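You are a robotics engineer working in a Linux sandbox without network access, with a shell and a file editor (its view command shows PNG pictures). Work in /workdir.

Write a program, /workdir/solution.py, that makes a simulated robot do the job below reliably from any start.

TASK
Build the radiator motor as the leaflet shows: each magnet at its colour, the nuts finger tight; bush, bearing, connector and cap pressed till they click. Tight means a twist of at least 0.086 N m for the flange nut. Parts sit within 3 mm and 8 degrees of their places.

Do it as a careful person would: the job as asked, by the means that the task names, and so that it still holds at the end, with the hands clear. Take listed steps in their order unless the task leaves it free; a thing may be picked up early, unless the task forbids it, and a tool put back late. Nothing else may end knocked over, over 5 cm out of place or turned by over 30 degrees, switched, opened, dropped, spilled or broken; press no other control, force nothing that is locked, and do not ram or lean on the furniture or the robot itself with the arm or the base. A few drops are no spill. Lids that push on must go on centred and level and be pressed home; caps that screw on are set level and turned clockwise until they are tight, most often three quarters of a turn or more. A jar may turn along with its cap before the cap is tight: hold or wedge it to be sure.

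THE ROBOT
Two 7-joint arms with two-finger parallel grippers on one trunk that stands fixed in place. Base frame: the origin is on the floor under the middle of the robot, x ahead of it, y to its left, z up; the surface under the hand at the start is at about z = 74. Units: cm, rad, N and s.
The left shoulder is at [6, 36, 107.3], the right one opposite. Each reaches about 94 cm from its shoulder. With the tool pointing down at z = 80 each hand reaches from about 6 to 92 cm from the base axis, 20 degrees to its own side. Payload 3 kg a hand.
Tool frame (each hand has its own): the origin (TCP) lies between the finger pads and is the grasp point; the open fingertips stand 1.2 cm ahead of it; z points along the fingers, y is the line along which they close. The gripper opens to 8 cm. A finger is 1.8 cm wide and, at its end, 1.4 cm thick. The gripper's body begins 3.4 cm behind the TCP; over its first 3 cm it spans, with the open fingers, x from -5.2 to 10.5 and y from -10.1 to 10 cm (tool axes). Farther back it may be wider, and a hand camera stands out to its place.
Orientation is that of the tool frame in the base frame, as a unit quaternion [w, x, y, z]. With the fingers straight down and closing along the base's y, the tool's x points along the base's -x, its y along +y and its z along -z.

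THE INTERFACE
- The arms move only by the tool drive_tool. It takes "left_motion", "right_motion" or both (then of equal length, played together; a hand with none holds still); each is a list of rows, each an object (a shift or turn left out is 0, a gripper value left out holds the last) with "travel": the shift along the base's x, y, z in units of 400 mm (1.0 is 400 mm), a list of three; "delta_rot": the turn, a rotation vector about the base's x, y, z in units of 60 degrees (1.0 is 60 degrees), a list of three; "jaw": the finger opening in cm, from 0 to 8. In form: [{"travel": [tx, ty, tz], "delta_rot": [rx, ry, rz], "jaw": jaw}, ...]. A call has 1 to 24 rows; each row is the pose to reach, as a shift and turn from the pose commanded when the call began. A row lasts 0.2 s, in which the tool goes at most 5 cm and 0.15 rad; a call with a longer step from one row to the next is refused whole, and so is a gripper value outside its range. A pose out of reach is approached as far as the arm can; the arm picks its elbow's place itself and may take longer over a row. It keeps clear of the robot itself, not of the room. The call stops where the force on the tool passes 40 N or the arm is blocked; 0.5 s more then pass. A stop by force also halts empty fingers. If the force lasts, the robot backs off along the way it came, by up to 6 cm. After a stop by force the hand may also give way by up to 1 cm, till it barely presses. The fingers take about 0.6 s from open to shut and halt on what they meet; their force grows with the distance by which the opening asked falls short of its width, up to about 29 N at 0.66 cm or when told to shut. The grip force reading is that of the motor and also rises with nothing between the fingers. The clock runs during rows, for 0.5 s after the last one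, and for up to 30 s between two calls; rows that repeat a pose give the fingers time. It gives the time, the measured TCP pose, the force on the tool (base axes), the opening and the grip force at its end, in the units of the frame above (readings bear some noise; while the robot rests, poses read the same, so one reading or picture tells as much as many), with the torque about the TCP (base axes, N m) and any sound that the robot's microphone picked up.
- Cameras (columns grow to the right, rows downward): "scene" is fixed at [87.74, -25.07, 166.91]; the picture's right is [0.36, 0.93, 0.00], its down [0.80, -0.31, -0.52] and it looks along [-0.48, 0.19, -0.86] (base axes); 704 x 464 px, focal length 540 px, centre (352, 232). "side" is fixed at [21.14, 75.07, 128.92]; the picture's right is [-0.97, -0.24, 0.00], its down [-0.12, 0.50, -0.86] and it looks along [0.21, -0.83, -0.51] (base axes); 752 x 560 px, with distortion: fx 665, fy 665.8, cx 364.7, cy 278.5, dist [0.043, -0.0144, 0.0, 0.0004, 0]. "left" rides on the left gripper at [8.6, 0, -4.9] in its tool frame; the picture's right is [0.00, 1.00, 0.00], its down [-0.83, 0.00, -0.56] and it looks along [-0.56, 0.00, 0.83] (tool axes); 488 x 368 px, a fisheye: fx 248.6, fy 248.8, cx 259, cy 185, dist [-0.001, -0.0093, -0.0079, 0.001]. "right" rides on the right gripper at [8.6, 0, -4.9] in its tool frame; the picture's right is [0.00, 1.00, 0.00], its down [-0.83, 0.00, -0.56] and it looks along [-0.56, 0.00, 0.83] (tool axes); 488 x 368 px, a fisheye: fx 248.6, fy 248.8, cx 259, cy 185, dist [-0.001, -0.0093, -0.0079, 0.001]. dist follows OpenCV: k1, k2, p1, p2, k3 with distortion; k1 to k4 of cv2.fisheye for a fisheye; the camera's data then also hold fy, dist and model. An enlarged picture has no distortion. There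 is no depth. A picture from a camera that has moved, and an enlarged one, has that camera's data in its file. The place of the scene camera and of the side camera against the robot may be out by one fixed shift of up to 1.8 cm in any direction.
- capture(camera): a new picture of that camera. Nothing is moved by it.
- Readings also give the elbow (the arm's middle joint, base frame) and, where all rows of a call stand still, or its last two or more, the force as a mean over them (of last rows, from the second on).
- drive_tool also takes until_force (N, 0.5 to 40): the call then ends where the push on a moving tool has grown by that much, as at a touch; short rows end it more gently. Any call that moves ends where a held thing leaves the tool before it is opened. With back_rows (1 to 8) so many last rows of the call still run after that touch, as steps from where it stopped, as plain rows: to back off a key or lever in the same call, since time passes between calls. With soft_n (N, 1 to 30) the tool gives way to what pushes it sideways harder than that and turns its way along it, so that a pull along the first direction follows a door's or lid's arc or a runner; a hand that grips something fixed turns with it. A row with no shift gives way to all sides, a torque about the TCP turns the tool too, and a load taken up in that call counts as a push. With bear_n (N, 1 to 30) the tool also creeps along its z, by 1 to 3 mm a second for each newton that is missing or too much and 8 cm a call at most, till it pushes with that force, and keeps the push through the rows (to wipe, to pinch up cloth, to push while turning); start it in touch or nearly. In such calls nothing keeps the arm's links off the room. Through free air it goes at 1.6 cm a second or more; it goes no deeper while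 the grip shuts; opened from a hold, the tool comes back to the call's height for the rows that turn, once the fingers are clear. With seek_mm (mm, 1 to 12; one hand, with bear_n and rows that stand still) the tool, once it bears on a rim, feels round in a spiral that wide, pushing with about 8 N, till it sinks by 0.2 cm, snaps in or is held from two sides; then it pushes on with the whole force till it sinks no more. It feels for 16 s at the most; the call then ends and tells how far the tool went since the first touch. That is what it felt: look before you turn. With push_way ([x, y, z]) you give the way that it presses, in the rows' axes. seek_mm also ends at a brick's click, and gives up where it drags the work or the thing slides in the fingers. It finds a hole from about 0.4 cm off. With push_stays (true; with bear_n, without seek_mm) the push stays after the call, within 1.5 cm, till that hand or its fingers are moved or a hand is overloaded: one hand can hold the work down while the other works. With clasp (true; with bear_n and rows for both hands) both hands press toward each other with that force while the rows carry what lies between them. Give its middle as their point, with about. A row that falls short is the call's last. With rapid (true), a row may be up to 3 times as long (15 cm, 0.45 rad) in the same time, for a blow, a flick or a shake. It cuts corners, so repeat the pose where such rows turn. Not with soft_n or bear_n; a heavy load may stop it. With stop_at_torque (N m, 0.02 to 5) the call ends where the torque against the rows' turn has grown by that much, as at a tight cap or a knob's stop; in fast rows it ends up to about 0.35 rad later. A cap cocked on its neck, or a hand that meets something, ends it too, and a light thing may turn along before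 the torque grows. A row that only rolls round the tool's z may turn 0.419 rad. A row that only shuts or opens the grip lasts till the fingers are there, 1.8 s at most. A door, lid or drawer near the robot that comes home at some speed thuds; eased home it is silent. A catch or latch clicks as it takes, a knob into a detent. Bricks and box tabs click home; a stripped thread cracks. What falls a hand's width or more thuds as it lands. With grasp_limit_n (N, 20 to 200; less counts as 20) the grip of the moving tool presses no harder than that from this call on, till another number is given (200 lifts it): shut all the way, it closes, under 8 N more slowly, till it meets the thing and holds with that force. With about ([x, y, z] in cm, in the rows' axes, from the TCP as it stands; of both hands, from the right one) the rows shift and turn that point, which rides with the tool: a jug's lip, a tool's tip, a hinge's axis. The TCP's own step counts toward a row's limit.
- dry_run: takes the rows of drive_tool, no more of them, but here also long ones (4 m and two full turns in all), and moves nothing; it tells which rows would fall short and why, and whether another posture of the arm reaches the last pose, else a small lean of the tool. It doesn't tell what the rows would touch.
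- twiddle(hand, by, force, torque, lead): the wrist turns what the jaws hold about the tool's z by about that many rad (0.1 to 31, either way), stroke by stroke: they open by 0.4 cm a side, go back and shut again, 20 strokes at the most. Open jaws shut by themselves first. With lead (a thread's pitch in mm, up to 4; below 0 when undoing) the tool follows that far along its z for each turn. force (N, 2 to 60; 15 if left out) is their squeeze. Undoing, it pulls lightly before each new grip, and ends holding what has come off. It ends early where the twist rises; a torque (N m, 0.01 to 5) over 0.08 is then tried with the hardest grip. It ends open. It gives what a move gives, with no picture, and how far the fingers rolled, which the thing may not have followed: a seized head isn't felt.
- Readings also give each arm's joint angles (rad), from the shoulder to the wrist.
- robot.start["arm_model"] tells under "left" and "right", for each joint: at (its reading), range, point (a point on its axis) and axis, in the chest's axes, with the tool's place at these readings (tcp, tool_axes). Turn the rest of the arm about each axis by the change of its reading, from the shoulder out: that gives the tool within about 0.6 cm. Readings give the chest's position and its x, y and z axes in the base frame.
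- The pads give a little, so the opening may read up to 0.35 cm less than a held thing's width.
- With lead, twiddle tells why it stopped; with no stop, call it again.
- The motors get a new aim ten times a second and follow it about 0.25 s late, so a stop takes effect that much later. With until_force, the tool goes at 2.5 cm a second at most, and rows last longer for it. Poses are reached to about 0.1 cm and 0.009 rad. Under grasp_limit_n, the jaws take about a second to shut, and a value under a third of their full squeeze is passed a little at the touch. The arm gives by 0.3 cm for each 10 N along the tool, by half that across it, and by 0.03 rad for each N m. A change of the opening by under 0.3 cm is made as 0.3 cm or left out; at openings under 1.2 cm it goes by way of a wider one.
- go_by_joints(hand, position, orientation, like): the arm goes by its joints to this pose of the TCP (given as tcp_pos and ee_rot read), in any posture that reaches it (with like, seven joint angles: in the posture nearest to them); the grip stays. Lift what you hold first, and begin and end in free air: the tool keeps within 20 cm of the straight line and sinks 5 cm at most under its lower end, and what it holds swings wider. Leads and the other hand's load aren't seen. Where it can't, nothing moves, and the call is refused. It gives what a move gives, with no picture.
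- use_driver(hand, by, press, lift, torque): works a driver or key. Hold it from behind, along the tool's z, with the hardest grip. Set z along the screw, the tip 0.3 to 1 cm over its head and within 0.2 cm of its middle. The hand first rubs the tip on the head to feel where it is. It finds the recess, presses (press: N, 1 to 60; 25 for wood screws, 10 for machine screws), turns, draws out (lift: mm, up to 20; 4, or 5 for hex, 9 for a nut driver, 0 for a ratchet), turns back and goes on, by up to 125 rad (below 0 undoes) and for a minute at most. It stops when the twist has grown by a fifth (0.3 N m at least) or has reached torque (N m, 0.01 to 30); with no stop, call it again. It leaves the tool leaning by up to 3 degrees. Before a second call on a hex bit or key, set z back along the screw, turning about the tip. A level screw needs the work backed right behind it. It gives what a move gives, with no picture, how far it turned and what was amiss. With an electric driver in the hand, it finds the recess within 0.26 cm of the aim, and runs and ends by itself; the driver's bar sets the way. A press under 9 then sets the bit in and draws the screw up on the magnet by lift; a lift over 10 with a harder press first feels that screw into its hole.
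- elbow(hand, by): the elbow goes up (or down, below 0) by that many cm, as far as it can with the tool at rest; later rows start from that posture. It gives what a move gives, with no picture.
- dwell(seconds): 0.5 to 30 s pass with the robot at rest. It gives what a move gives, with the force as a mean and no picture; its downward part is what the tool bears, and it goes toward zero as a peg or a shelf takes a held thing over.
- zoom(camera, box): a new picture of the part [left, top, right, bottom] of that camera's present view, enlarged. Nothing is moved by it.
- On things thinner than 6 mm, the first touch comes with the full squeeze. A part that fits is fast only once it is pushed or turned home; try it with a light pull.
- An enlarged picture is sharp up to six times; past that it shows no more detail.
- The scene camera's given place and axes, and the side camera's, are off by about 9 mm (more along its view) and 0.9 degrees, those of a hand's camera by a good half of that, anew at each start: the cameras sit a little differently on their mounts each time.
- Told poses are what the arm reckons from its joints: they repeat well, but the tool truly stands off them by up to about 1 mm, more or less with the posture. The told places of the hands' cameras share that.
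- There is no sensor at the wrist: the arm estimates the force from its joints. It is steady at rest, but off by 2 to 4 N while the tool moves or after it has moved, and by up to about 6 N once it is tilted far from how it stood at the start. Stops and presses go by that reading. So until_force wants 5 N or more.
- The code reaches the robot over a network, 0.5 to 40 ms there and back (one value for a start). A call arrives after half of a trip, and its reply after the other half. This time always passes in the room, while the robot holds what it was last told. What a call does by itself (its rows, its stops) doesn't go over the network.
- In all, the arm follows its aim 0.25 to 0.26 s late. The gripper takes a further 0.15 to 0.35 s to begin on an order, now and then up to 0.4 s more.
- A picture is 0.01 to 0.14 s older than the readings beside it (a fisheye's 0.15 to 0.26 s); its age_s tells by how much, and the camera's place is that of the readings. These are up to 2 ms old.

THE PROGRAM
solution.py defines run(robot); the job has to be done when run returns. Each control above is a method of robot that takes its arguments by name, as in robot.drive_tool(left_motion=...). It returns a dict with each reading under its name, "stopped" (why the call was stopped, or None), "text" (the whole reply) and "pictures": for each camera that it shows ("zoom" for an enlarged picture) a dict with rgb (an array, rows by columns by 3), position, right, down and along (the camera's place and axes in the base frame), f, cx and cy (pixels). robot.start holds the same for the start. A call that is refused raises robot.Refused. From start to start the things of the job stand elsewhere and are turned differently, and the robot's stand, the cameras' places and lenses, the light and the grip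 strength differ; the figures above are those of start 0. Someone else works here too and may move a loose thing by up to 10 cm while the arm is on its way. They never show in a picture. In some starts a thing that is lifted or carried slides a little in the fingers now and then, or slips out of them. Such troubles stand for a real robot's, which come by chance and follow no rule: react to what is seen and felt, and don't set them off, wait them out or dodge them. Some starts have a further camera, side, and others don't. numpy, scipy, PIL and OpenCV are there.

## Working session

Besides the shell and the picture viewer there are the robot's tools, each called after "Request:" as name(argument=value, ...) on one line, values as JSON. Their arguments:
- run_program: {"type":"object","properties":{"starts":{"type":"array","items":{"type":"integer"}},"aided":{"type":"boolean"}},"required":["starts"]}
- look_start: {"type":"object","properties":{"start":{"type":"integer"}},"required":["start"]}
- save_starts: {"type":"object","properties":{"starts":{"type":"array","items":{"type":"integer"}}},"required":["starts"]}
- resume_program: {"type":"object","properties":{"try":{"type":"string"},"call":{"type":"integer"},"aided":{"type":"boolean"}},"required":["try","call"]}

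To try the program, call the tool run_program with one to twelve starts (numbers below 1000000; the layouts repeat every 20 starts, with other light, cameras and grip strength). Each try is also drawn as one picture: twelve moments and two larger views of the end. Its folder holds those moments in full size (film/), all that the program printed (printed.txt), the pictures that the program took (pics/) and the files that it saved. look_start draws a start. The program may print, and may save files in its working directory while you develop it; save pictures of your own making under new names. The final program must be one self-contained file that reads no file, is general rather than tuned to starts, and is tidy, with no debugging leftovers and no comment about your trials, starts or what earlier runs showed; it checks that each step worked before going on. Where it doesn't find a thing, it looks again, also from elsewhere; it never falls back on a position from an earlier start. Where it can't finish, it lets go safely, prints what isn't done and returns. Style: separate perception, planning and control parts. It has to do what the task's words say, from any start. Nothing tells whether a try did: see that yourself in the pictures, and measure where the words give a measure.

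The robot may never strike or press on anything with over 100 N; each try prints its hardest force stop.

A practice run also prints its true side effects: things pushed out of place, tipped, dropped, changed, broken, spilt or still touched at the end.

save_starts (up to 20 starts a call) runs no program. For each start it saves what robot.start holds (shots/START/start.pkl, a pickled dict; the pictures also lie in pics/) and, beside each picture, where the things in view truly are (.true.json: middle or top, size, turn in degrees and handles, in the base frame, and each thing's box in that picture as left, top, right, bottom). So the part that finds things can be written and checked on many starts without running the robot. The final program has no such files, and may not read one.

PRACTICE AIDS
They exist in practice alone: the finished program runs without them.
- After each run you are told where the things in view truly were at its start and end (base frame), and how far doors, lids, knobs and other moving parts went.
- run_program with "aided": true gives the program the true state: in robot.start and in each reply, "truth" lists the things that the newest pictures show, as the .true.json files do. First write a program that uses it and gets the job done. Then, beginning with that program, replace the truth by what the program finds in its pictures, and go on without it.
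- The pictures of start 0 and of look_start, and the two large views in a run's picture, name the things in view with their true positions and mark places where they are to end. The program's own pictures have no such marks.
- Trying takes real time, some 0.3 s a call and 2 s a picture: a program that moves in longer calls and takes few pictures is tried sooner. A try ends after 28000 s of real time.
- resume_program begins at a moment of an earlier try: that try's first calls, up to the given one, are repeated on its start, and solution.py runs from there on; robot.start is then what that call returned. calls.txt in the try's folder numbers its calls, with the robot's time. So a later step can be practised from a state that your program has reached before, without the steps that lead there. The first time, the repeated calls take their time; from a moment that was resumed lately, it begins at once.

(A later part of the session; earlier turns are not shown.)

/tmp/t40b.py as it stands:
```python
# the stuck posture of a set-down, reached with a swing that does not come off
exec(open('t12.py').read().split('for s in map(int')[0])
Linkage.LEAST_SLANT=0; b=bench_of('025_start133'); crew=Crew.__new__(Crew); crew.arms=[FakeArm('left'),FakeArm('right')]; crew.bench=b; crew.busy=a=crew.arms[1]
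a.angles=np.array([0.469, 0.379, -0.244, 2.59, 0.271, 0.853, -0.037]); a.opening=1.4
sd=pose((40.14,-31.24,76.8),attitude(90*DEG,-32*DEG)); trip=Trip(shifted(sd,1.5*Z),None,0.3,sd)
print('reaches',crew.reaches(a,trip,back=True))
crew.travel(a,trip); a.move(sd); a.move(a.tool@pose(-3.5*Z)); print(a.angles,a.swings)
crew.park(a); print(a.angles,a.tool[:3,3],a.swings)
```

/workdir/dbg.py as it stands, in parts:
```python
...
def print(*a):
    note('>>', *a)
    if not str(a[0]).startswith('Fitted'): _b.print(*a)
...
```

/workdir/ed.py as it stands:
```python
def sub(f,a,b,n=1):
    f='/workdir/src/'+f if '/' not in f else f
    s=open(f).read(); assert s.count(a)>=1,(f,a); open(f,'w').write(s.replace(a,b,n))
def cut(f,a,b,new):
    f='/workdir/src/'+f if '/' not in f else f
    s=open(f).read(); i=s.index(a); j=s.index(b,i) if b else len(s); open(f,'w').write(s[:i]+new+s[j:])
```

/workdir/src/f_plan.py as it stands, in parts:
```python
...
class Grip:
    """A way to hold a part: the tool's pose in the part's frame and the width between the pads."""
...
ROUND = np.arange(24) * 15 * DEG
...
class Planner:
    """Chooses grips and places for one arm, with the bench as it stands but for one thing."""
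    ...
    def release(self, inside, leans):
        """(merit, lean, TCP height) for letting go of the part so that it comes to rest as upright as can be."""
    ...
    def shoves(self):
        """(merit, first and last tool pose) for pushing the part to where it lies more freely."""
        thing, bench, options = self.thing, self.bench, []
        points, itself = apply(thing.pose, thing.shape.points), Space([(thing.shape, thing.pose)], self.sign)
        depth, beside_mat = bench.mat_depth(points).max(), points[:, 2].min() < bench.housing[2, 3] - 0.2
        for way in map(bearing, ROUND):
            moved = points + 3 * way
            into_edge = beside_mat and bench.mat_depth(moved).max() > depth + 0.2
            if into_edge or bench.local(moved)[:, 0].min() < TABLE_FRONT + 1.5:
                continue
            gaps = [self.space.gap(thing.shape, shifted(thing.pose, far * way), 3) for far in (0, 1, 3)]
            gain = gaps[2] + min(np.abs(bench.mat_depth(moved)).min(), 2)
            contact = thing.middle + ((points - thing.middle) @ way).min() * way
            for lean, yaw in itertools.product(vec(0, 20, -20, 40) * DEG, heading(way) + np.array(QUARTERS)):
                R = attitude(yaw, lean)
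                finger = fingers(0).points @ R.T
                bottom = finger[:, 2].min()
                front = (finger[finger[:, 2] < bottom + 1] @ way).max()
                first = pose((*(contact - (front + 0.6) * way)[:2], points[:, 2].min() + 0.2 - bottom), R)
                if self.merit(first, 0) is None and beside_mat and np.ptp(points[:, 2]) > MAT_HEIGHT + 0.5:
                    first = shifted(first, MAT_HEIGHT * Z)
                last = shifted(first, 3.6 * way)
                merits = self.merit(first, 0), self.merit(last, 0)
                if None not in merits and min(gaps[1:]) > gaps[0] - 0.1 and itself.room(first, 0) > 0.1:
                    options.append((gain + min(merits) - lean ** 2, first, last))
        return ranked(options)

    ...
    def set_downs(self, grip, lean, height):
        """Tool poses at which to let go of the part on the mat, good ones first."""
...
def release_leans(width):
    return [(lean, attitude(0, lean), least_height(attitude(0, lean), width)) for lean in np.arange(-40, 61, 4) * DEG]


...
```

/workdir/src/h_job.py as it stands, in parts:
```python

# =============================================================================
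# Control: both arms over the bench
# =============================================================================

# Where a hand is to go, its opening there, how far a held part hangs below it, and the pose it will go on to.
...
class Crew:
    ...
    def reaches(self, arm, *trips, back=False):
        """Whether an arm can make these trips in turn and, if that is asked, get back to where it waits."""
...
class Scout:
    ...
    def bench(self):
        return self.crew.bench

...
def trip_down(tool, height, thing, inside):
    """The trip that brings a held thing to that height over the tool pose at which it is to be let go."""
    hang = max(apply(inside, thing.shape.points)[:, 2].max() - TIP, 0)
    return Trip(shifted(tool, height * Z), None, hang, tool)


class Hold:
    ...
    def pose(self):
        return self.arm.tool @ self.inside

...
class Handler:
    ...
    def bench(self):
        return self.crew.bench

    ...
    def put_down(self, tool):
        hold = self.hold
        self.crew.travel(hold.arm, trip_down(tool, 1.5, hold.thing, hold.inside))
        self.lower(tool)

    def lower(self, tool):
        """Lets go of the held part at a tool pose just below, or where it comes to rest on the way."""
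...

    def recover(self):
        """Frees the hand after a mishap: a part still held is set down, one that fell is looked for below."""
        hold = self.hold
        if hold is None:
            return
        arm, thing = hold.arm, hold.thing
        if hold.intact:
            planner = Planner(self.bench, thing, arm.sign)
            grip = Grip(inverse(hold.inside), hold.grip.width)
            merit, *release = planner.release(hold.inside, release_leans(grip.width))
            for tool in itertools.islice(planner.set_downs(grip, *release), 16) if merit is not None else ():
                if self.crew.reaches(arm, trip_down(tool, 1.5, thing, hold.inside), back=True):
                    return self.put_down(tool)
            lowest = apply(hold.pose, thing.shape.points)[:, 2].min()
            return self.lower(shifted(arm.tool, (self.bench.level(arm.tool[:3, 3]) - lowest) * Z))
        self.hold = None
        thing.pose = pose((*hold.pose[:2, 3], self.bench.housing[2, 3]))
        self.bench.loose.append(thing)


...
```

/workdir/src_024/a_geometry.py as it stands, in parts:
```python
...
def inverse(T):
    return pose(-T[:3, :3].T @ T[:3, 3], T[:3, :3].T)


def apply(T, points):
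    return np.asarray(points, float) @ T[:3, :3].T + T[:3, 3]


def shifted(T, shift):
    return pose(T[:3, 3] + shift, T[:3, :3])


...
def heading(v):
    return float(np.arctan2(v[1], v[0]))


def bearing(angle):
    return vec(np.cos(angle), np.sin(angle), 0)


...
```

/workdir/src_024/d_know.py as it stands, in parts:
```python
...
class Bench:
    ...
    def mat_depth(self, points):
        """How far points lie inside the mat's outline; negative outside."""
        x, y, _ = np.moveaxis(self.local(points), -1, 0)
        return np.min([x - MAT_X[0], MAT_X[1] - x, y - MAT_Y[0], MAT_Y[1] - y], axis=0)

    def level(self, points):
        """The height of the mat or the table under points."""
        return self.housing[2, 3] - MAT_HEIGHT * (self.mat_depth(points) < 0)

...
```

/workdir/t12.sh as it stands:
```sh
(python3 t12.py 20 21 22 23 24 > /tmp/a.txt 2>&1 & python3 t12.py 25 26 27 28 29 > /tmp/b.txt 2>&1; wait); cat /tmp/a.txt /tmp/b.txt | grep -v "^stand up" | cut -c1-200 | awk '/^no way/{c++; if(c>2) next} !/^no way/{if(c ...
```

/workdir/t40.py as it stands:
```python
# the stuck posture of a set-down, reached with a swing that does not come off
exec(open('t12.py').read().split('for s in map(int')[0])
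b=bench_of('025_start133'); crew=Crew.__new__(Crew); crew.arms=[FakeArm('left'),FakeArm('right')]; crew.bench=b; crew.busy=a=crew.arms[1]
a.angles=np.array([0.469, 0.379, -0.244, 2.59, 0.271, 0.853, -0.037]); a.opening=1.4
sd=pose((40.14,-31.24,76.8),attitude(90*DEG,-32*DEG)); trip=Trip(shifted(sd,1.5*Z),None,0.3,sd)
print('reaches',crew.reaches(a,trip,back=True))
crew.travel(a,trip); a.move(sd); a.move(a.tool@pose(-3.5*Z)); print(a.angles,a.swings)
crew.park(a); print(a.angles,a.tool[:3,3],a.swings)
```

```bash
cd /workdir && export OMP_NUM_THREADS=1 && sed 's/^b=bench_of/Linkage.LEAST_SLANT=0; b=bench_of/; s/^crew.park(a)/Linkage.LEAST_SLANT=0.07; a.angles=np.array([1.094,0.41,-1.091,2.705,1.417,0.935,-2.824]); crew.park(a)/' t40.py > t40b.py; python3 t40b.py; sh t12.sh | grep -v "^no way\|\.\.\."
```

```text
reaches True
[ 1.029  0.365 -1.033  2.709  1.39   0.89  -2.821] 1
no way right [ 40.199 -33.012  79.724] [ 40. -38. 104.] [ 0. -0.  0.] [ 1.094  0.41  -1.091  2.705  1.417  0.935 -2.824]
retrace right [ 1.094  0.41  -1.091  2.705  1.417  0.935 -2.824]
[ 0.33  -0.669 -0.379  2.739 -0.268  1.051  0.162] [ 39.983 -38.008 104.01 ] 1
== 20 [51.98 -2.  ]
  MANY red magnet 2
  MANY connector 2
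swings [2, 3] [0.55, 0.64] 39
== 21 [47.1  -2.04]
swings [0, 3] [0.44, 0.67] 27
== 22 [52.17 -1.94]
  MANY blue magnet 2
swings [2, 5] [0.62, 0.75] 30
== 23 [47.22  2.98]
  MANY connector 2
swings [4, 7] [0.65, 0.72] 37
== 24 [47.    3.12]
  MANY blue magnet 2
swings [2, 4] [0.85, 1.11] 17
== 25 [52.14 -1.95]
  MANY brush 2
  MANY connector 2
swings [3, 4] [0.76, 0.65] 33
== 26 [ 52.04 -11.99]
  MANY connector 2
swings [0, 1] [0.53, 0.7] 23
== 27 [47.1   8.01]
swings [2, 2] [1.07, 0.67] 10
== 28 [47.06  3.11]
  MANY connector 2
swings [2, 3] [0.64, 0.86] 26
== 29 [52.14 -2.07]
swings [0, 5] [0.58, 0.84] 24
```

```bash
cd /workdir && export OMP_NUM_THREADS=1 && python3 - <<'P'
from ed import *
sub('src/f_plan.py','''        for way in map(bearing, ROUND):
            moved = points + 3 * way''','''        inward = bearing(heading(apply(bench.housing, (-6, 18 * self.sign, 0)) - thing.middle))
        for way in map(bearing, ROUND):
            moved = points + 3 * way''')
sub('src/f_plan.py','''min(np.abs(bench.mat_depth(moved)).min(), 2)
''','''min(np.abs(bench.mat_depth(moved)).min(), 2) + 0.7 * way @ inward
''')
P
(python3 t30.py 3000 900 3123 3215 3435 3508 > /tmp/a.txt 2>&1 & python3 t30.py 3000 900 3297 3344 > /tmp/b.txt 2>&1; wait); cat /tmp/a.txt /tmp/b.txt | grep -E "^[0-9]|^shoved" | cut -c1-150; grep -c "'shove'" /tmp/mc1.txt; grep "'shove'" /tmp/mc1.txt | cut -c1-130
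```

```text
shoved nut [ 70.988 -28.83   75.568] [ 74.066 -27.997  75.565] 0
shoved nut [ 73.694 -27.341  75.566] [ 76.875 -27.353  75.56 ] 0
3123 nut [ 79.4 -27.3  74.6] tilt 97 depth -15.4 ['shove', 'shove'] TROUBLE there is no room for the fingers 4
shoved spacer [ 25.487 -38.316  75.749] [ 28.705 -38.308  75.778] 0
3215 spacer [ 30.4 -38.3  74.9] tilt 90 depth -5.8 ['shove', 'move'] ok 3
shoved red magnet [74.479 35.201 75.503] [74.452 31.964 75.498] 0
3435 red magnet [74.5 29.9 75.5] tilt 0 depth -10.3 ['shove'] ok 1
shoved brush [56.952 -8.491 76.358] [56.918 -5.255 76.356] 0
3508 brush [56.9 -2.6 75.4] tilt 90 depth 2.3 ['shove'] TROUBLE there is no room for the fingers 13
shoved spacer [ 30.202 -36.79   75.692] [ 28.51  -34.004  75.701] 0
3297 spacer [ 27.4 -32.1  74.9] tilt 90 depth -2.7 ['shove', 'move'] ok 3
shoved brush [34.05  -6.79  75.503] [ 34.012 -10.055  75.497] 0
shoved brush [34.022 -9.691 75.498] [ 33.985 -12.969  75.489] 0
shoved brush [ 33.994 -12.602  75.49 ] [ 33.961 -15.824  75.499] 0
shoved brush [ 33.969 -15.468  75.497] [ 33.912 -18.71   75.49 ] 0
shoved brush [ 33.925 -24.542  75.725] [ 33.873 -21.314  75.733] 0
shoved brush [ 33.885 -15.481  75.731] [ 33.84  -18.731  75.739] 0
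shoved brush [ 33.85  -24.561  75.738] [ 33.783 -21.34   75.731] 0
shoved brush [ 33.799 -15.506  75.499] [ 33.707 -18.705  75.495] 0
3344 brush [ 33.7 -21.4  74.6] tilt 0 depth -1.4 ['shove', 'shove', 'shove', 'shove', 'shove', 'shove', 'shove', 'shove'] TROUBLE endless 16
17
3006 bush [ 31.9 -27.   74.9] tilt 90 depth -3.1 ['shove', 'move'] ok 2
3102 nut [27.1  9.7 74.8] tilt 97 depth -3.0 ['shove', 'move'] ok 9
3123 nut [ 85.1 -28.9  74.6] tilt 97 depth -21.0 ['shove', 'shove', 'shove', 'shove'] TROUBLE there is no room for the fingers 6
3215 spacer [ 27.8 -53.8  74.9] tilt 90 depth -21.3 ['shove', 'shove', 'shove', 'shove', 'shove', 'shove'] TROUBLE there is no roo
3254 red magnet [47.2 58.  75.5] tilt 0 depth -19.4 ['shove', 'shove', 'shove', 'shove', 'shove', 'wide'] ok 6
3297 spacer [ 33.6 -54.4  74.9] tilt 90 depth -21.9 ['shove', 'shove', 'shove', 'shove', 'shove', 'shove', 'shove', 'shove'] TROUB
3299 nut [ 33.5 -40.8  74.7] tilt 97 depth -3.3 ['shove', 'move', 'move'] ok 7
3344 brush [33.8 -4.2 74.6] tilt 0 depth -1.3 ['shove', 'shove', 'shove', 'shove', 'shove', 'shove', 'shove', 'shove'] TROUBLE end
3368 nut [ 31.  -37.3  74.8] tilt 97 depth -4.8 ['shove', 'move', 'move'] ok 5
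3391 spacer [ 31.5 -25.9  74.8] tilt 90 depth -3.5 ['shove', 'move'] ok 2
3435 red magnet [76.6 38.1 75.5] tilt 0 depth -12.4 ['shove', 'shove'] TROUBLE there is no room for the fingers 3
3508 brush [56.9 -2.6 75.4] tilt 90 depth 2.3 ['shove'] TROUBLE there is no room for the fingers 12
3530 nut [26.6 -1.9 74.7] tilt 97 depth -3.7 ['shove', 'move'] ok 6
3609 nut [ 58.2 -14.2  75.5] tilt 97 depth 5.8 ['shove', 'shove', 'shove', 'move'] ok 18
3822 nut [ 54.3 -13.4  75.7] tilt 97 depth 9.8 ['shove', 'move'] ok 10
3827 brush [ 27.6 -27.   74.7] tilt 0 depth -2.4 ['shove', 'shove', 'shove', 'move'] ok 3
3872 nut [ 26.3 -21.9  74.8] tilt 97 depth -3.9 ['shove', 'move'] ok 4
```

```bash
cd /workdir && export OMP_NUM_THREADS=1 && python3 - <<'P'
from ed import *
f='src/h_job.py'
cut(f,'''    def recover(self):''','''

# =============================================================================
# Control: building the motor''','''    def put_aside(self):
        """Sets the held part down on a free spot, or else right below the hand."""
        hold = self.hold
        arm, thing, grip = hold.arm, hold.thing, Grip(inverse(hold.inside), hold.grip.width)
        planner = Planner(self.bench, thing, arm.sign)
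        merit, *release = planner.release(hold.inside, release_leans(grip.width))
        for tool in itertools.islice(planner.set_downs(grip, *release), 16) if merit is not None else ():
            if self.crew.reaches(arm, trip_down(tool, 1.5, thing, hold.inside), back=True):
                return self.put_down(tool)
        lowest = apply(hold.pose, thing.shape.points)[:, 2].min()
        return self.lower(shifted(arm.tool, (self.bench.level(arm.tool[:3, 3]) - lowest) * Z))

    def recover(self):
        """Frees the hand after a mishap: a part still held is set down, one that fell is looked for below."""
        for _ in range(3):
            if self.hold and self.hold.intact:
                try:
                    self.put_aside()
                except Trouble as trouble:
                    print(f"The part was not set down as planned: {trouble}.")
        hold, self.hold = self.hold, None
        if hold:
            hold.thing.pose = pose((*hold.pose[:2, 3], self.bench.housing[2, 3]))
            self.bench.loose.append(hold.thing)
''')
P
grep -n "def recover" -B14 -A22 src/h_job.py; cat ed.py
```

```text
525-        self.let_go(3.5)
526-
527-    def put_aside(self):
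528-        """Sets the held part down on a free spot, or else right below the hand."""
529-        hold = self.hold
530-        arm, thing, grip = hold.arm, hold.thing, Grip(inverse(hold.inside), hold.grip.width)
531-        planner = Planner(self.bench, thing, arm.sign)
532-        merit, *release = planner.release(hold.inside, release_leans(grip.width))
533-        for tool in itertools.islice(planner.set_downs(grip, *release), 16) if merit is not None else ():
534-            if self.crew.reaches(arm, trip_down(tool, 1.5, thing, hold.inside), back=True):
535-                return self.put_down(tool)
536-        lowest = apply(hold.pose, thing.shape.points)[:, 2].min()
537-        return self.lower(shifted(arm.tool, (self.bench.level(arm.tool[:3, 3]) - lowest) * Z))
538-
539:    def recover(self):
540-        """Frees the hand after a mishap: a part still held is set down, one that fell is looked for below."""
541-        for _ in range(3):
542-            if self.hold and self.hold.intact:
543-                try:
544-                    self.put_aside()
545-                except Trouble as trouble:
546-                    print(f"The part was not set down as planned: {trouble}.")
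547-        hold, self.hold = self.hold, None
548-        if hold:
549-            hold.thing.pose = pose((*hold.pose[:2, 3], self.bench.housing[2, 3]))
550-            self.bench.loose.append(hold.thing)
551-
552-
553-# =============================================================================
554-# Control: building the motor
555-# =============================================================================
556-
557-class Builder:
558-    """Works through the leaflet."""
559-
560-    # Offsets along the tool's x and y to try in turn; the camera judges a held part less well along x.
561-    PROBES = ((0, 0), (0, 0), (0.12, 0), (-0.12, 0), (0, 0.12), (0, -0.12), (0.24, 0), (-0.24, 0))
def sub(f,a,b,n=1):
    f='/workdir/src/'+f if '/' not in f else f
    s=open(f).read(); assert s.count(a)>=1,(f,a); open(f,'w').write(s.replace(a,b,n))
def cut(f,a,b,new):
    f='/workdir/src/'+f if '/' not in f else f
    s=open(f).read(); i=s.index(a); j=s.index(b,i) if b else len(s); open(f,'w').write(s[:i]+new+s[j:])
```

```bash
cd /workdir && wc -l src/*.py && cat src/h_job.py
```

```text
   284 src/a_geometry.py
   139 src/b_shapes.py
   234 src/c_fit.py
    93 src/d_know.py
   416 src/e_find.py
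   591 src/f_plan.py
   179 src/g_arm.py
   734 src/h_job.py
  2670 total


# =============================================================================
# Control: both arms over the bench
# =============================================================================

# Where a hand is to go, its opening there, how far a held part hangs below it, and the pose it will go on to.
Trip = collections.namedtuple("Trip", "target jaw hang onward", defaults=[None, 0.0, None])


def trip_home(arm):
    """The trip to where an arm waits."""
    return Trip(pose((40, 38 * arm.sign, 104), attitude(0)), WIDE_OPEN)


class Crew:
    """The two arms, of which one works over the bench while the other waits at its side."""

    # Until the housing is found, the hands keep high and the wall is taken to stand close by.
    BLIND_HEIGHT, BLIND_ROOM = 104, [(WALL, pose((50, 8, TABLE_HEIGHT)))]

    def __init__(self, robot):
        self.link = Link(robot)
        self.arms = [Arm(self.link, side) for side in ("left", "right")]
        self.bench = self.busy = None

    @property
    def cruise(self):
        return self.bench.housing[2, 3] + CRUISE if self.bench else self.BLIND_HEIGHT

    def space(self, arm, without=None):
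        return Space(self.bench.bodies(without) if self.bench else self.BLIND_ROOM, arm.sign)

    def arms_for(self, point):
        """The arms that may work at a point, the handier first."""
        arms = [arm for arm in self.arms if arm.sign * point[1] > -16]
        return sorted(arms, key=lambda arm: -arm.sign * point[1] - 6 * (arm is self.busy))

    def park(self, arm):
        """Takes an empty hand to where it waits; if the way is barred, it first goes back the way that it came."""
        if arm.trail and self.way(arm, arm.angles, arm.tool, trip_home(arm), urgent=True) is None:
            note("retrace", arm.side, arm.angles)
            arm.retrace()
        self.steer(arm, trip_home(arm))

    def claim(self, arm):
        """Sends the other arm aside."""
        if self.busy not in (None, arm):
            self.park(self.busy)
        self.busy = arm

    def way(self, arm, angles, start, trip, urgent=False):
        """The poses up, the stages across and the poses down for a trip, and the posture at its end; None if barred.

        If it is urgent, the way across may in the last resort be one leap of the joints, made higher up.
        """
        room = Space(self.bench.bodies() + self.bench.ground(), arm.sign) if self.bench else self.space(arm)
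        beyond = [] if trip.onward is None else path([trip.target, trip.onward], arm.sign)
        opening = max(arm.opening, trip.jaw or 0)
        for lift in (0, 5, 12) if urgent else (0,):
            means = arm.linkage.leap if lift else arm.linkage.stages
            legs = route(start, trip.target, opening, self.space(arm), self.cruise + trip.hang + lift)
            if legs:
                up, across, down = legs
                risen = arm.linkage.rise(angles, up, room, urgent or np.array_equal(angles, arm.angles))
                staged = risen is not None and means(risen, across, down + beyond, room)
                if staged:
                    note_leap(lift, arm, trip.target)
                    return up, staged[0], down, staged[1]
        note("no way", arm.side, start[:3, 3], trip.target[:3, 3], wrist_angles(trip.target, arm.sign) / DEG, angles)
        return None

    def reaches(self, arm, *trips, back=False):
        """Whether an arm can make these trips in turn and, if that is asked, get back to where it waits."""
        angles, ends = arm.angles, [trip.target if trip.onward is None else trip.onward for trip in trips]
        for start, trip in zip([arm.tool] + ends, trips + (trip_home(arm),) if back else trips):
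            way = self.way(arm, angles, start, trip)
            if way is None:
                return False
            angles = way[-1]
        return arm.reaches(*ends)

    def travel(self, arm, trip):
        self.claim(arm)
        self.steer(arm, trip)

    def steer(self, arm, trip):
        """Makes a trip; the way across is planned anew from the posture in which the arm gets to its height."""
        for _ in range(2):
            way = self.way(arm, arm.angles, arm.tool, trip, urgent=True)
            if way is None:
                raise Trouble(f"there is no free way for the {arm.side} hand")
            up, stages, down, _ = way
            if not up or arm.error(up[-1])[0] < 1:
                break
            arm.go(up)
        for postures, poses in stages:
            for posture in postures:
                arm.swing(poses[0], posture)
            if len(poses) > 1 or trip.jaw is not None and abs(trip.jaw - arm.opening) > 0.3:
                arm.go(poses, trip.jaw)
        if down:
            arm.go(down)
        arm.trail = stages[-1][1] + down
        note_drift(arm, way[3], trip.onward)


class Scout:
    """Goes and looks: at the bench, at loose parts and at the motor."""

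    # Middles, in the housing's frame, of the patches in which the bench is searched.
    PATCHES = ((-12, 8), (14, 8), (14, 36), (-12, 36), (-12, -18), (17, -18), (17, -45), (-12, -45))

    def __init__(self, crew):
        self.crew = crew
        self.red_marks = None

    @property
    def bench(self):
        return self.crew.bench

    def survey(self):
        """Finds the housing and the leaflet, calibrates both cameras and lists the loose parts."""
        crew = self.crew
        left, right = crew.arms
        crew.park(right)
        crew.park(left)
        (left_pose, left_views), (right_pose, right_views) = map(self.calibrate, crew.arms)
        left.bias = (right_pose - left_pose)[:3, 3]
        for view in left_views:
            view.tool = shifted(view.tool, left.bias)
            view.set_mount(left.mount)
        housing = pose(right_pose[:3, 3], turn(heading(left_pose[:3, 0] + right_pose[:3, 0]) * Z))
        crew.bench = Bench(housing, find_leaflet([left_views[0], right_views[0]], housing).pose)
        self.red_marks = red_marks(left_views[1:] + right_views[1:], housing)
        note("bench", show(housing), show(crew.bench.leaflet), left.bias, self.red_marks)
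        self.sweep(self.PATCHES[4:] + self.PATCHES[:4], 33)

    def overview(self, arm):
        """A wide view of the bench and the housing's rough pose in it."""
        for x, y, height in ((50, 0, 41), (46, 10, 38), (46, -10, 38), (42, 0, 45)):
            point = vec(x, y, TABLE_HEIGHT + MAT_HEIGHT)
            self.crew.travel(arm, Trip(viewpoint(point, height, 0, 26 * DEG, CAMERA_LEAN - 26 * DEG)))
            view = arm.look(point, 30)
            housing = find_housing(view, point[2])
            if housing is not None:
                return view, housing
        raise Trouble("the housing was not found")

    def calibrate(self, arm):
        """Sets the arm's camera mount; returns the housing's pose as that arm reckons it, and the views."""
        overview, housing = self.overview(arm)
        if self.bench is None:
            self.crew.bench = Bench(housing, find_leaflet([overview], housing).pose)
        for offset in (0, 15, -15):
            middle, views = apply(housing, 3 * Z), []
            for yaw, lean, distance in ((0, 34, 26), (-45, 5, 22), (45, -5, 22), (135, 5, 22)):
                tool = viewpoint(middle, distance, arm.sign * (offset - yaw) * DEG, lean * DEG)
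                self.crew.travel(arm, Trip(tool, WIDE_OPEN))
                views.append(arm.look(middle, 8.5))
            arm.mount, housing, match = calibrate(views, housing)
            note("calibrated", arm.side, show(housing), round(match, 2))
            if match > 0.45:
                housing[2, 3] = self.feel_level(arm, housing)
                arm.mount, housing, _ = calibrate(views, housing, 0.02)
                note("recalibrated", arm.side, show(housing), show(inverse(MOUNT) @ arm.mount))
                overview.set_mount(arm.mount)
                return housing, [overview] + views
        raise Trouble(f"the {arm.side} camera could not be calibrated")

    def feel_level(self, arm, housing):
        """The mat's height in the arm's reckoning, from a light touch of the fingertips on the housing's rim."""
        tool = pose(apply(housing, (-4.96, 0, RIM + TIP)), attitude(0))
        self.crew.travel(arm, Trip(shifted(tool, 1.5 * Z), 0))
        touched = not arm.creep(-2.4 * Z, 0.8, 6)
        if touched:
            arm.press(7)
        error = (arm.tool - tool)[2, 3]
        note("felt", touched, error, arm.force)
        arm.move(shifted(tool, 3 * Z))
        return housing[2, 3] + (error if touched and abs(error) < 0.6 else 0)

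    def go_over(self, arm, point, distance, yaw=None, without=None):
        """Takes the camera to where it looks down on a point."""
        yaw = heading(point - SHOULDERS[arm.sign]) - arm.sign * 0.3 if yaw is None else yaw
        self.crew.claim(arm)
        for parked in (False, True):
            if parked:
                self.crew.park(arm)
            tools = lookouts(point, distance, yaw, self.crew.space(arm, without), self.crew.cruise - 1.5)
            for tool in itertools.islice(tools, 12):
                if self.crew.reaches(arm, Trip(tool, WIDE_OPEN)):
                    return self.crew.travel(arm, Trip(tool, WIDE_OPEN))
        raise Trouble(f"the {arm.side} camera cannot get a view")

    def explore(self, arm, point, half, name=None):
        """Brings the list of things round a point up to date; returns the new ones.

        With a name, it looks no further than the close neighbours once such a part is found.
        """
        bench, tried = self.bench, []
        for thing in bench.loose:
            thing.views = []
        scan = Scan(arm.look(point, half), bench)
        for thing in scan.missing(bench.loose):
            note("gone", thing.name, thing.middle)
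            bench.loose.remove(thing)
            bench.puzzles.append(thing.middle)
        bench.puzzles = [place for place in bench.puzzles if flat_distance(place, point) > 3]
        found = scan.recognise(scan.zone(point, 1.3 * half), LOOKS[:2])
        bench.loose += found
        while len(tried) < 16:
            within = 6 if any(thing.name == name for thing in found) else 1.5 * half
            blobs = ranked((-flat_distance(place, point), place, reach) for place, reach in scan.blobs()
                           if all(flat_distance(place, other) > 1 for other in tried))
            if not blobs or -blobs[0][0] > within:
                break
            _, place, reach = blobs[0]
            tried.append(place)
            close = Scan(arm.look(place, np.clip(reach + 1.8, 3.3, 10)), bench)
            close.hide([(thing.shape, thing.pose) for thing in bench.loose], 0.3)
            things = close.recognise(close.zone(place, reach + 0.7))
            scan.hide([(thing.shape, thing.pose) for thing in things], 0.4)
            found += things
            bench.loose += things
            bench.puzzles = [other for other in bench.puzzles if flat_distance(other, place) > 2]
            if not things:
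                note("puzzle", place, round(reach, 1))
                bench.puzzles.append(place)
        note("found", *[f"{t.name} {t.middle.round(1)} t{t.tilt / DEG:.0f} {t.score:.2f};" for t in found])
        return found

    def sweep(self, patches, distance, name=None, yaw=None):
        """Explores patches of the bench, till a part of that name is known."""
        for x, y in patches:
            point = apply(self.bench.housing, (x, y, 0))
            arm = self.crew.arms_for(point)[0]
            try:
                self.go_over(arm, point, distance, yaw)
                self.explore(arm, point, 0.53 * distance)
            except Trouble:
                note("patch left out", point)
                continue
            if any(thing.name == name for thing in self.bench.loose):
                return

    def find(self, name):
        """The known parts of a name; if there is none, the bench is searched again, from other places too."""
        grid = [(x, y) for y in range(-50, 50, 16) for x in (-15, 1, 21) if x < 10 or abs(y) > 15]
        for patches, distance, yaw in (([], 0, None), (self.PATCHES, 31, 0.5), ([], 0, -0.5), (grid, 21, None)):
            parts = [thing for thing in self.bench.loose if thing.name == name]
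            if not parts:
                note("searching", name, len(self.bench.puzzles))
                self.bench.doubt_surplus()
                puzzles = [self.bench.local(place)[:2] for place in self.bench.puzzles[::-1][:12]]
                self.sweep(patches or puzzles, distance or 20, name, yaw)
                parts = [thing for thing in self.bench.loose if thing.name == name]
            if parts:
                return parts
        raise Trouble(f"no {name} was found")

    def inspect(self, arm, thing, yaw):
        """Looks for a thing afresh from close above; returns it as it lies now, or None if it is not there."""
        try:
            self.go_over(arm, thing.middle, 20 + 1.3 * max(thing.shape.radius - 3, 0), yaw, thing)
        finally:
            self.bench.loose.remove(thing)
        found = self.explore(arm, thing.middle, 13, thing.name)
        near = ranked((5 - flat_distance(other.middle, thing.middle), other)
                      for other in found if other.name == thing.name)
        if not near or near[0][0] < 0:
            return None
        thing = near[0][1]
        if thing.name not in SMALL:
            thing.views = [arm.look(thing.middle, thing.shape.radius + 1.5)]
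            others = self.bench.near(thing.middle, 10, thing)
            thing.pose = locate(thing.views, thing.kind, thing.middle, 0.7, self.bench, others, thing.pose).pose
        note("top", thing.name, show(thing.pose), round(thing.tilt / DEG))
        return thing

    def confirm(self, arm, thing):
        """Refines a thing's pose with a slanting view from the waiting hand; returns whether it held."""
        views = thing.views[:1] + [arm.look(thing.middle, thing.shape.radius + 1)]
        others = self.bench.near(thing.middle, 10, thing)
        if self.bench.on_motor(thing):
            found = fit_perched(views, thing.kind, thing.pose, others)
        else:
            found = locate(views, thing.kind, thing.middle, 0.5, self.bench, others, thing.pose)
        change = inverse(thing.pose) @ found.pose
        note("two", thing.name, show(found.pose), show(change), round(found.match, 2))
        if found.match < 0.3:
            raise Trouble(f"the {thing.name} is not where it was")
        thing.pose = found.pose
        return np.linalg.norm(change[:3, 3]) < 0.8 and np.linalg.norm(turn_of(change[:3, :3])) < 12 * DEG

    def see_held(self, hold):
        """Updates the pose of a part in the hand."""
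        arm, shape = hold.arm, hold.thing.shape
< truncated lines 309-443 >
...*move, seats)):
                trips = self.trip_to_grip(arm, thing, grip), trip_down(tool, 1.5, thing, inverse(grip.tool))
                if self.crew.reaches(arm, *trips, back=True):
                    note("stand up", round(grip.width, 2), wrist_angles(thing.pose @ grip.tool, arm.sign) / DEG, tool[:3, 3], wrist_angles(tool, arm.sign) / DEG)
                    return arm, grip, tool
        return first, None, None

    def moves(self, arm, planner, shunned):
        """Grips within the arm's reach, each with tool poses for letting go that have not been used before."""
        for _, grip, lean, height in unlike(planner.tipping_grips(), planner.thing, shunned)[:20]:
            if self.crew.reaches(arm, self.trip_to_grip(arm, planner.thing, grip)):
                tools = (tool for tool in planner.set_downs(grip, lean, height)
                         if not alike(tool, self.placed, 3, 20 * DEG))
                yield from ((grip, tool) for tool in itertools.islice(tools, 24))

    def promising(self, arm, planner, grip, tool, seats):
        """Whether the arm can go on with a part that it lets go of at that tool pose."""
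        thing, grips = planner.prospects(tool @ inverse(grip.tool), seats)
        trips = (self.trip_to_grip(arm, thing, next_grip) for next_grip in grips[:8:2])
        return any(self.crew.way(arm, arm.angles, arm.tool, trip) for trip in trips)

    def shove(self, arm, thing):
        """Pushes a part aside with the shut fingers."""
        shoves = [] if self.bench.on_motor(thing) else Planner(self.bench, thing, arm.sign).shoves()
        for _, first, last in [shove for shove in shoves if not alike(shove[1], self.tried, 1, 14 * DEG)][:24]:
            trip = Trip(first @ pose(-3.5 * Z), 0, onward=first)
            if self.crew.reaches(arm, trip, back=True):
                self.tried.append(first)
                self.crew.travel(arm, trip)
                if arm.creep((first - arm.tool)[:3, 3], 2.0):
                    arm.creep((last - first)[:3, 3], 2.0)
                    thing.pose = shifted(thing.pose, 0.8 * (arm.tool - first)[:3, 3])
                    arm.move(shifted(arm.tool, 0.1 * (first - last)[:3, 3]))
                note("shoved", thing.name, first[:3, 3], arm.tool[:3, 3], arm.force)
                return arm.move(arm.tool @ pose(-3.5 * Z))
        raise Trouble("there is no room for the fingers")

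    def trip_to_grip(self, arm, thing, grip):
        """The trip that ends just short of a grip, with the fingers wide enough apart to let the part be seen."""
        tool, wide = thing.pose @ grip.tool, max(grip.opened, min(2 * thing.shape.radius, 4))
        waiting = tool @ pose(-3.5 * Z)
        return Trip(waiting, wide if self.crew.space(arm).room(waiting, wide) > 0.3 else grip.opened, onward=tool)

    def approach(self, arm, thing, grip):
        """Brings the hand just short of a grip; returns whether the part proves to lie so that the grip holds good."""
        self.crew.travel(arm, self.trip_to_grip(arm, thing, grip))
        planner = Planner(self.bench, thing, arm.sign)
        return self.scout.confirm(arm, thing) and planner.fits(thing.pose @ grip.tool, grip.opened)

    def take(self, arm, thing, grip):
        tool = thing.pose @ grip.tool
        clear = min(TIP - apply(inverse(grip.tool), thing.shape.points)[:, 2].min() + 0.4, 3)
        arm.move(tool @ pose(-clear * Z), jaw=grip.opened)
        arm.settle(tool @ pose(-clear * Z), 0.06, 2)
        if not arm.creep((tool - arm.tool)[:3, 3], 1.3):
            short = -(inverse(tool) @ arm.tool)[2, 3]
            note("blocked", (inverse(tool) @ arm.tool)[:3, 3], arm.force)
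            if short > 0.22:
                arm.move(tool @ pose(-3.5 * Z))
                raise Trouble("the fingers met something on their way down")
            tool = tool @ pose(-(max(short, 0) + 0.08) * Z)
        arm.settle(tool, 0.05, 2)
        note("at grasp", (inverse(tool) @ arm.tool)[:3, 3], arm.force, wrist_angles(tool, arm.sign) / DEG)
        hold = Hold(arm, thing, grip)
        arm.grasp(grip.shut)
        note("shut", arm.opening, arm.read("grasp_force"), arm.force)
        if not hold.intact:
            arm.grip(grip.opened)
            arm.move(tool @ pose(-3.5 * Z))
            raise Trouble("the fingers did not close on it as planned")
        self.bench.loose.remove(thing)
        self.hold = hold

    def let_go(self, back):
        """Takes the load off the hand, opens it and draws it back along the fingers."""
        hold, self.hold = self.hold, None
        hold.arm.relieve()
        hold.arm.grip(hold.grip.opened)
        hold.arm.move(hold.arm.tool @ pose(-back * Z))

    def put_down(self, tool):
        hold = self.hold
        self.crew.travel(hold.arm, trip_down(tool, 1.5, hold.thing, hold.inside))
        self.lower(tool)

    def lower(self, tool):
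        """Lets go of the held part at a tool pose just below, or where it comes to rest on the way."""
        hold = self.hold
        hold.arm.creep((tool - hold.arm.tool)[:3, 3], 1.2, 7)
        note("put down", (hold.arm.tool - tool)[:3, 3], hold.arm.force)
        hold.thing.pose = hold.pose
        self.bench.loose.append(hold.thing)
        self.let_go(3.5)

    def put_aside(self):
        """Sets the held part down on a free spot, or else right below the hand."""
        hold = self.hold
        arm, thing, grip = hold.arm, hold.thing, Grip(inverse(hold.inside), hold.grip.width)
        planner = Planner(self.bench, thing, arm.sign)
        merit, *release = planner.release(hold.inside, release_leans(grip.width))
        for tool in itertools.islice(planner.set_downs(grip, *release), 16) if merit is not None else ():
            if self.crew.reaches(arm, trip_down(tool, 1.5, thing, hold.inside), back=True):
                return self.put_down(tool)
        lowest = apply(hold.pose, thing.shape.points)[:, 2].min()
        return self.lower(shifted(arm.tool, (self.bench.level(arm.tool[:3, 3]) - lowest) * Z))

    def recover(self):
        """Frees the hand after a mishap: a part still held is set down, one that fell is looked for below."""
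        for _ in range(3):
            if self.hold and self.hold.intact:
                try:
                    self.put_aside()
                except Trouble as trouble:
                    print(f"The part was not set down as planned: {trouble}.")
        hold, self.hold = self.hold, None
        if hold:
            hold.thing.pose = pose((*hold.pose[:2, 3], self.bench.housing[2, 3]))
            self.bench.loose.append(hold.thing)


# =============================================================================
# Control: building the motor
# =============================================================================

class Builder:
    """Works through the leaflet."""

    # Offsets along the tool's x and y to try in turn; the camera judges a held part less well along x.
    PROBES = ((0, 0), (0, 0), (0.12, 0), (-0.12, 0), (0, 0.12), (0, -0.12), (0.24, 0), (-0.24, 0))
    TWISTS = (0.13, 0.15)  # N m, to run a nut down and to make sure of it
    THREAD_PITCH = 0.1

    def __init__(self, robot):
        self.crew = Crew(robot)
        self.scout = Scout(self.crew)
        self.handler = Handler(self.crew, self.scout)
        self.steps = leaflet_steps(QUARTERS[:2])

    @property
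    def bench(self):
        return self.crew.bench

    def build(self):
        self.scout.survey()
        self.steps = leaflet_steps(self.scout.red_marks)
        for name, seats in self.steps:
            while seats:
                self.add(name, seats)
                print(f"Fitted: {name}.")

    def left_over(self):
        return [f"{len(seats)} x {name}" for name, seats in self.steps if seats]

    def withdraw(self):
        """Sets down what is still held and takes the hands clear."""
        try:
            self.handler.recover()
            if self.crew.busy:
                self.crew.park(self.crew.busy)
        except Trouble as trouble:
            print(f"The hand could not be taken all the way back: {trouble}.")

    def add(self, name, seats):
        """Builds a part into one of the seats, and strikes that seat from the list."""
        for _ in range(6):
            hold = self.handler.fetch(name, seats)
            try:
                seat, index = self.install(hold, seats)
                if self.scout.check(hold.arm, name, seat):
                    self.bench.built.append(Thing(name, seat))
                    del seats[index]
                    return
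                print(f"The {name} does not sit right yet.")
            except Trouble as trouble:
                print(f"The {name} did not go in: {trouble}.")
                self.handler.recover()
        raise Trouble(f"the {name} would not go in")

    def install(self, hold, seats):
        """Brings the held part into a seat; returns that seat and its index, also if the part fell just there."""
        seat, index, trip = self.choose_seat(hold, seats)
        try:
            self.crew.travel(hold.arm, trip)
            self.fasten(hold, seat)
        except Trouble as trouble:
            if hold.intact or flat_distance(hold.pose[:3, 3], (self.bench.housing @ seat)[:3, 3]) > 2:
                raise
            print(f"The {hold.thing.name} was let go too early: {trouble}.")
            self.handler.hold = None
        return seat, index

    def choose_seat(self, hold, seats):
        """A seat that the held part can be brought to, its index and the trip there."""
        seatings = Planner(self.bench, hold.thing, hold.arm.sign).seatings(seats, hold.grip)
        way = WAYS[hold.thing.kind]
        for _, seat, index in seatings[:16]:
            tool = hold.tool_for(shifted(self.bench.housing @ seat, way.release * Z))
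            trip = trip_down(tool, way.entry + 1.2 - way.release, hold.thing, hold.inside)
            if self.crew.reaches(hold.arm, trip):
                return seat, index, trip
        raise Trouble("the hand has no room at the seat")

    def fasten(self, hold, seat):
        """Lowers the held part into its seat, makes it fast there and leaves the hand above it."""
        arm, kind, link = hold.arm, hold.thing.kind, self.crew.link
        snaps = link.snaps
        seated = self.engage(hold, seat)
        if kind in SNAP_FITS:
            for force in (12, 21, 28):
                arm.press(force)
                note("press", force, (hold.pose - seated)[:3, 3], arm.force, link.snaps - snaps)
                if link.snaps > snaps:
                    break
        if kind == "nut":
            self.tighten(hold, seated)
        else:
            self.handler.let_go(4.5)
        if kind in SNAP_FITS and link.snaps == snaps:
            self.push_home(arm, hold.thing, seated, snaps)
            if link.snaps == snaps:
                print(f"No click was heard from the {kind}.")

    def engage(self, hold, seat):
        """Lowers the held part till it has entered its seat; returns the seat's pose as this arm sees it."""
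        arm, way = hold.arm, WAYS[hold.thing.kind]
        for k, (x, y) in enumerate(self.PROBES):
            if k < 2 or not hold.intact:
                self.scout.see_held(hold)
                seated = self.scout.see_motor(arm, hold.thing.shape, hold.pose)[1] @ seat
            lowest = shifted(hold.tool_for(self.bench.housing @ seat), way.release * Z)
            if self.crew.space(arm).room(lowest, hold.grip.width) < -0.1:
                raise Trouble("it has slid too far in the fingers")
            tool = hold.tool_for(seated) @ pose((x, y, 0))
            if way.aside:
                outward = 0.3 * bearing(heading((seated - self.bench.housing)[:3, 3]))
                arm.settle(shifted(tool, outward + (way.entry + 0.25) * Z), 0.1, 2)
                arm.creep((way.aside - (arm.tool - tool)[2, 3]) * Z, 0.8)
            arm.settle(shifted(tool, (way.entry + 0.25 if way.aside is None else (arm.tool - tool)[2, 3]) * Z))
            arm.creep(((tool - arm.tool)[2, 3] + way.release - 0.08) * Z, 1.0 if way.entry > 2 else 0.6)
            height = (arm.tool - tool)[2, 3]
            note("down", k, (arm.tool - tool)[:3, 3], arm.force, arm.opening)
            if height < way.engaged:
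                return seated
            arm.move(shifted(tool, (way.entry + 0.6) * Z))
        raise Trouble("it stays on the edge of its seat")

    def push_home(self, arm, thing, seated, snaps):
        """Presses on a part with the fingertips till it clicks."""
        tool = pose(apply(seated, (thing.shape.points[:, 2].max() + TIP) * Z), attitude(arm.yaw))
        arm.move(shifted(tool, 3 * Z), jaw=1.3 if thing.kind == "bearing" else 0)
        arm.move(shifted(tool, 1.3 * Z))
        arm.creep(-1.4 * Z, 0.8)
        arm.press(20)
        arm.press(30)
        if self.crew.link.snaps == snaps:
            arm.creep(-0.25 * Z, 0.5, 12)
        note("pushed", (arm.tool - tool)[:3, 3], arm.force, self.crew.link.snaps - snaps)
        arm.relieve()
        arm.move(shifted(tool, 4 * Z))
        arm.grip(5)

    def tighten(self, hold, seated):
        """Runs the nut down its stud with the fingers till it is tight; a nut that jams on the way is eased back."""
        arm = hold.arm
        self.handler.hold = None
        arm.relieve()
        arm.grip(hold.grip.opened)
        height, tight, wrist_roll = (hold.pose - seated)[2, 3], False, arm.angles[6]
        for _ in range(6):
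            height, stopped = self.turn_nut(arm, seated, height, 25, self.TWISTS[0])
            if stopped and height > 0.3:
                height, _ = self.turn_nut(arm, seated, height, -4, self.TWISTS[1])
            elif stopped:
                self.turn_nut(arm, seated, height, 2, self.TWISTS[1])
                tight = True
                break
        arm.move(shifted(arm.tool, 4.5 * Z))
        arm.unwind(wrist_roll)
        if not tight:
            print("A nut could not be felt to go tight.")

    def turn_nut(self, arm, seated, height, by, twist):
        """Turns a nut that stands that high over its seat; returns its new height and whether the twist rose."""
        place = apply(seated, (GRIPS["nut"][0].tool[2, 3] + max(height, 0.1)) * Z)
        arm.settle(pose(place, attitude(arm.yaw)))
        reply = self.crew.link.call("twiddle", hand=arm.side, by=by, force=15, torque=twist,
                                    lead=np.sign(by) * 10 * self.THREAD_PITCH)
        height -= np.sign(by) * self.THREAD_PITCH * abs(reply["fingers rolled"]) / (2 * np.pi)
        note("twiddle", twist, round(height, 2), (arm.tool - seated)[:3, 3], extra(reply))
        if by < 0:
            arm.grip(GRIPS["nut"][0].opened)
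        return height, "twist" in (reply["stopped"] or "")


def run(robot):
    builder = Builder(robot)
    try:
        builder.build()
    except Trouble as trouble:
        print(f"Stopped, as {trouble}. Not fitted: {', '.join(builder.left_over())}.")
    finally:
        builder.withdraw()
```

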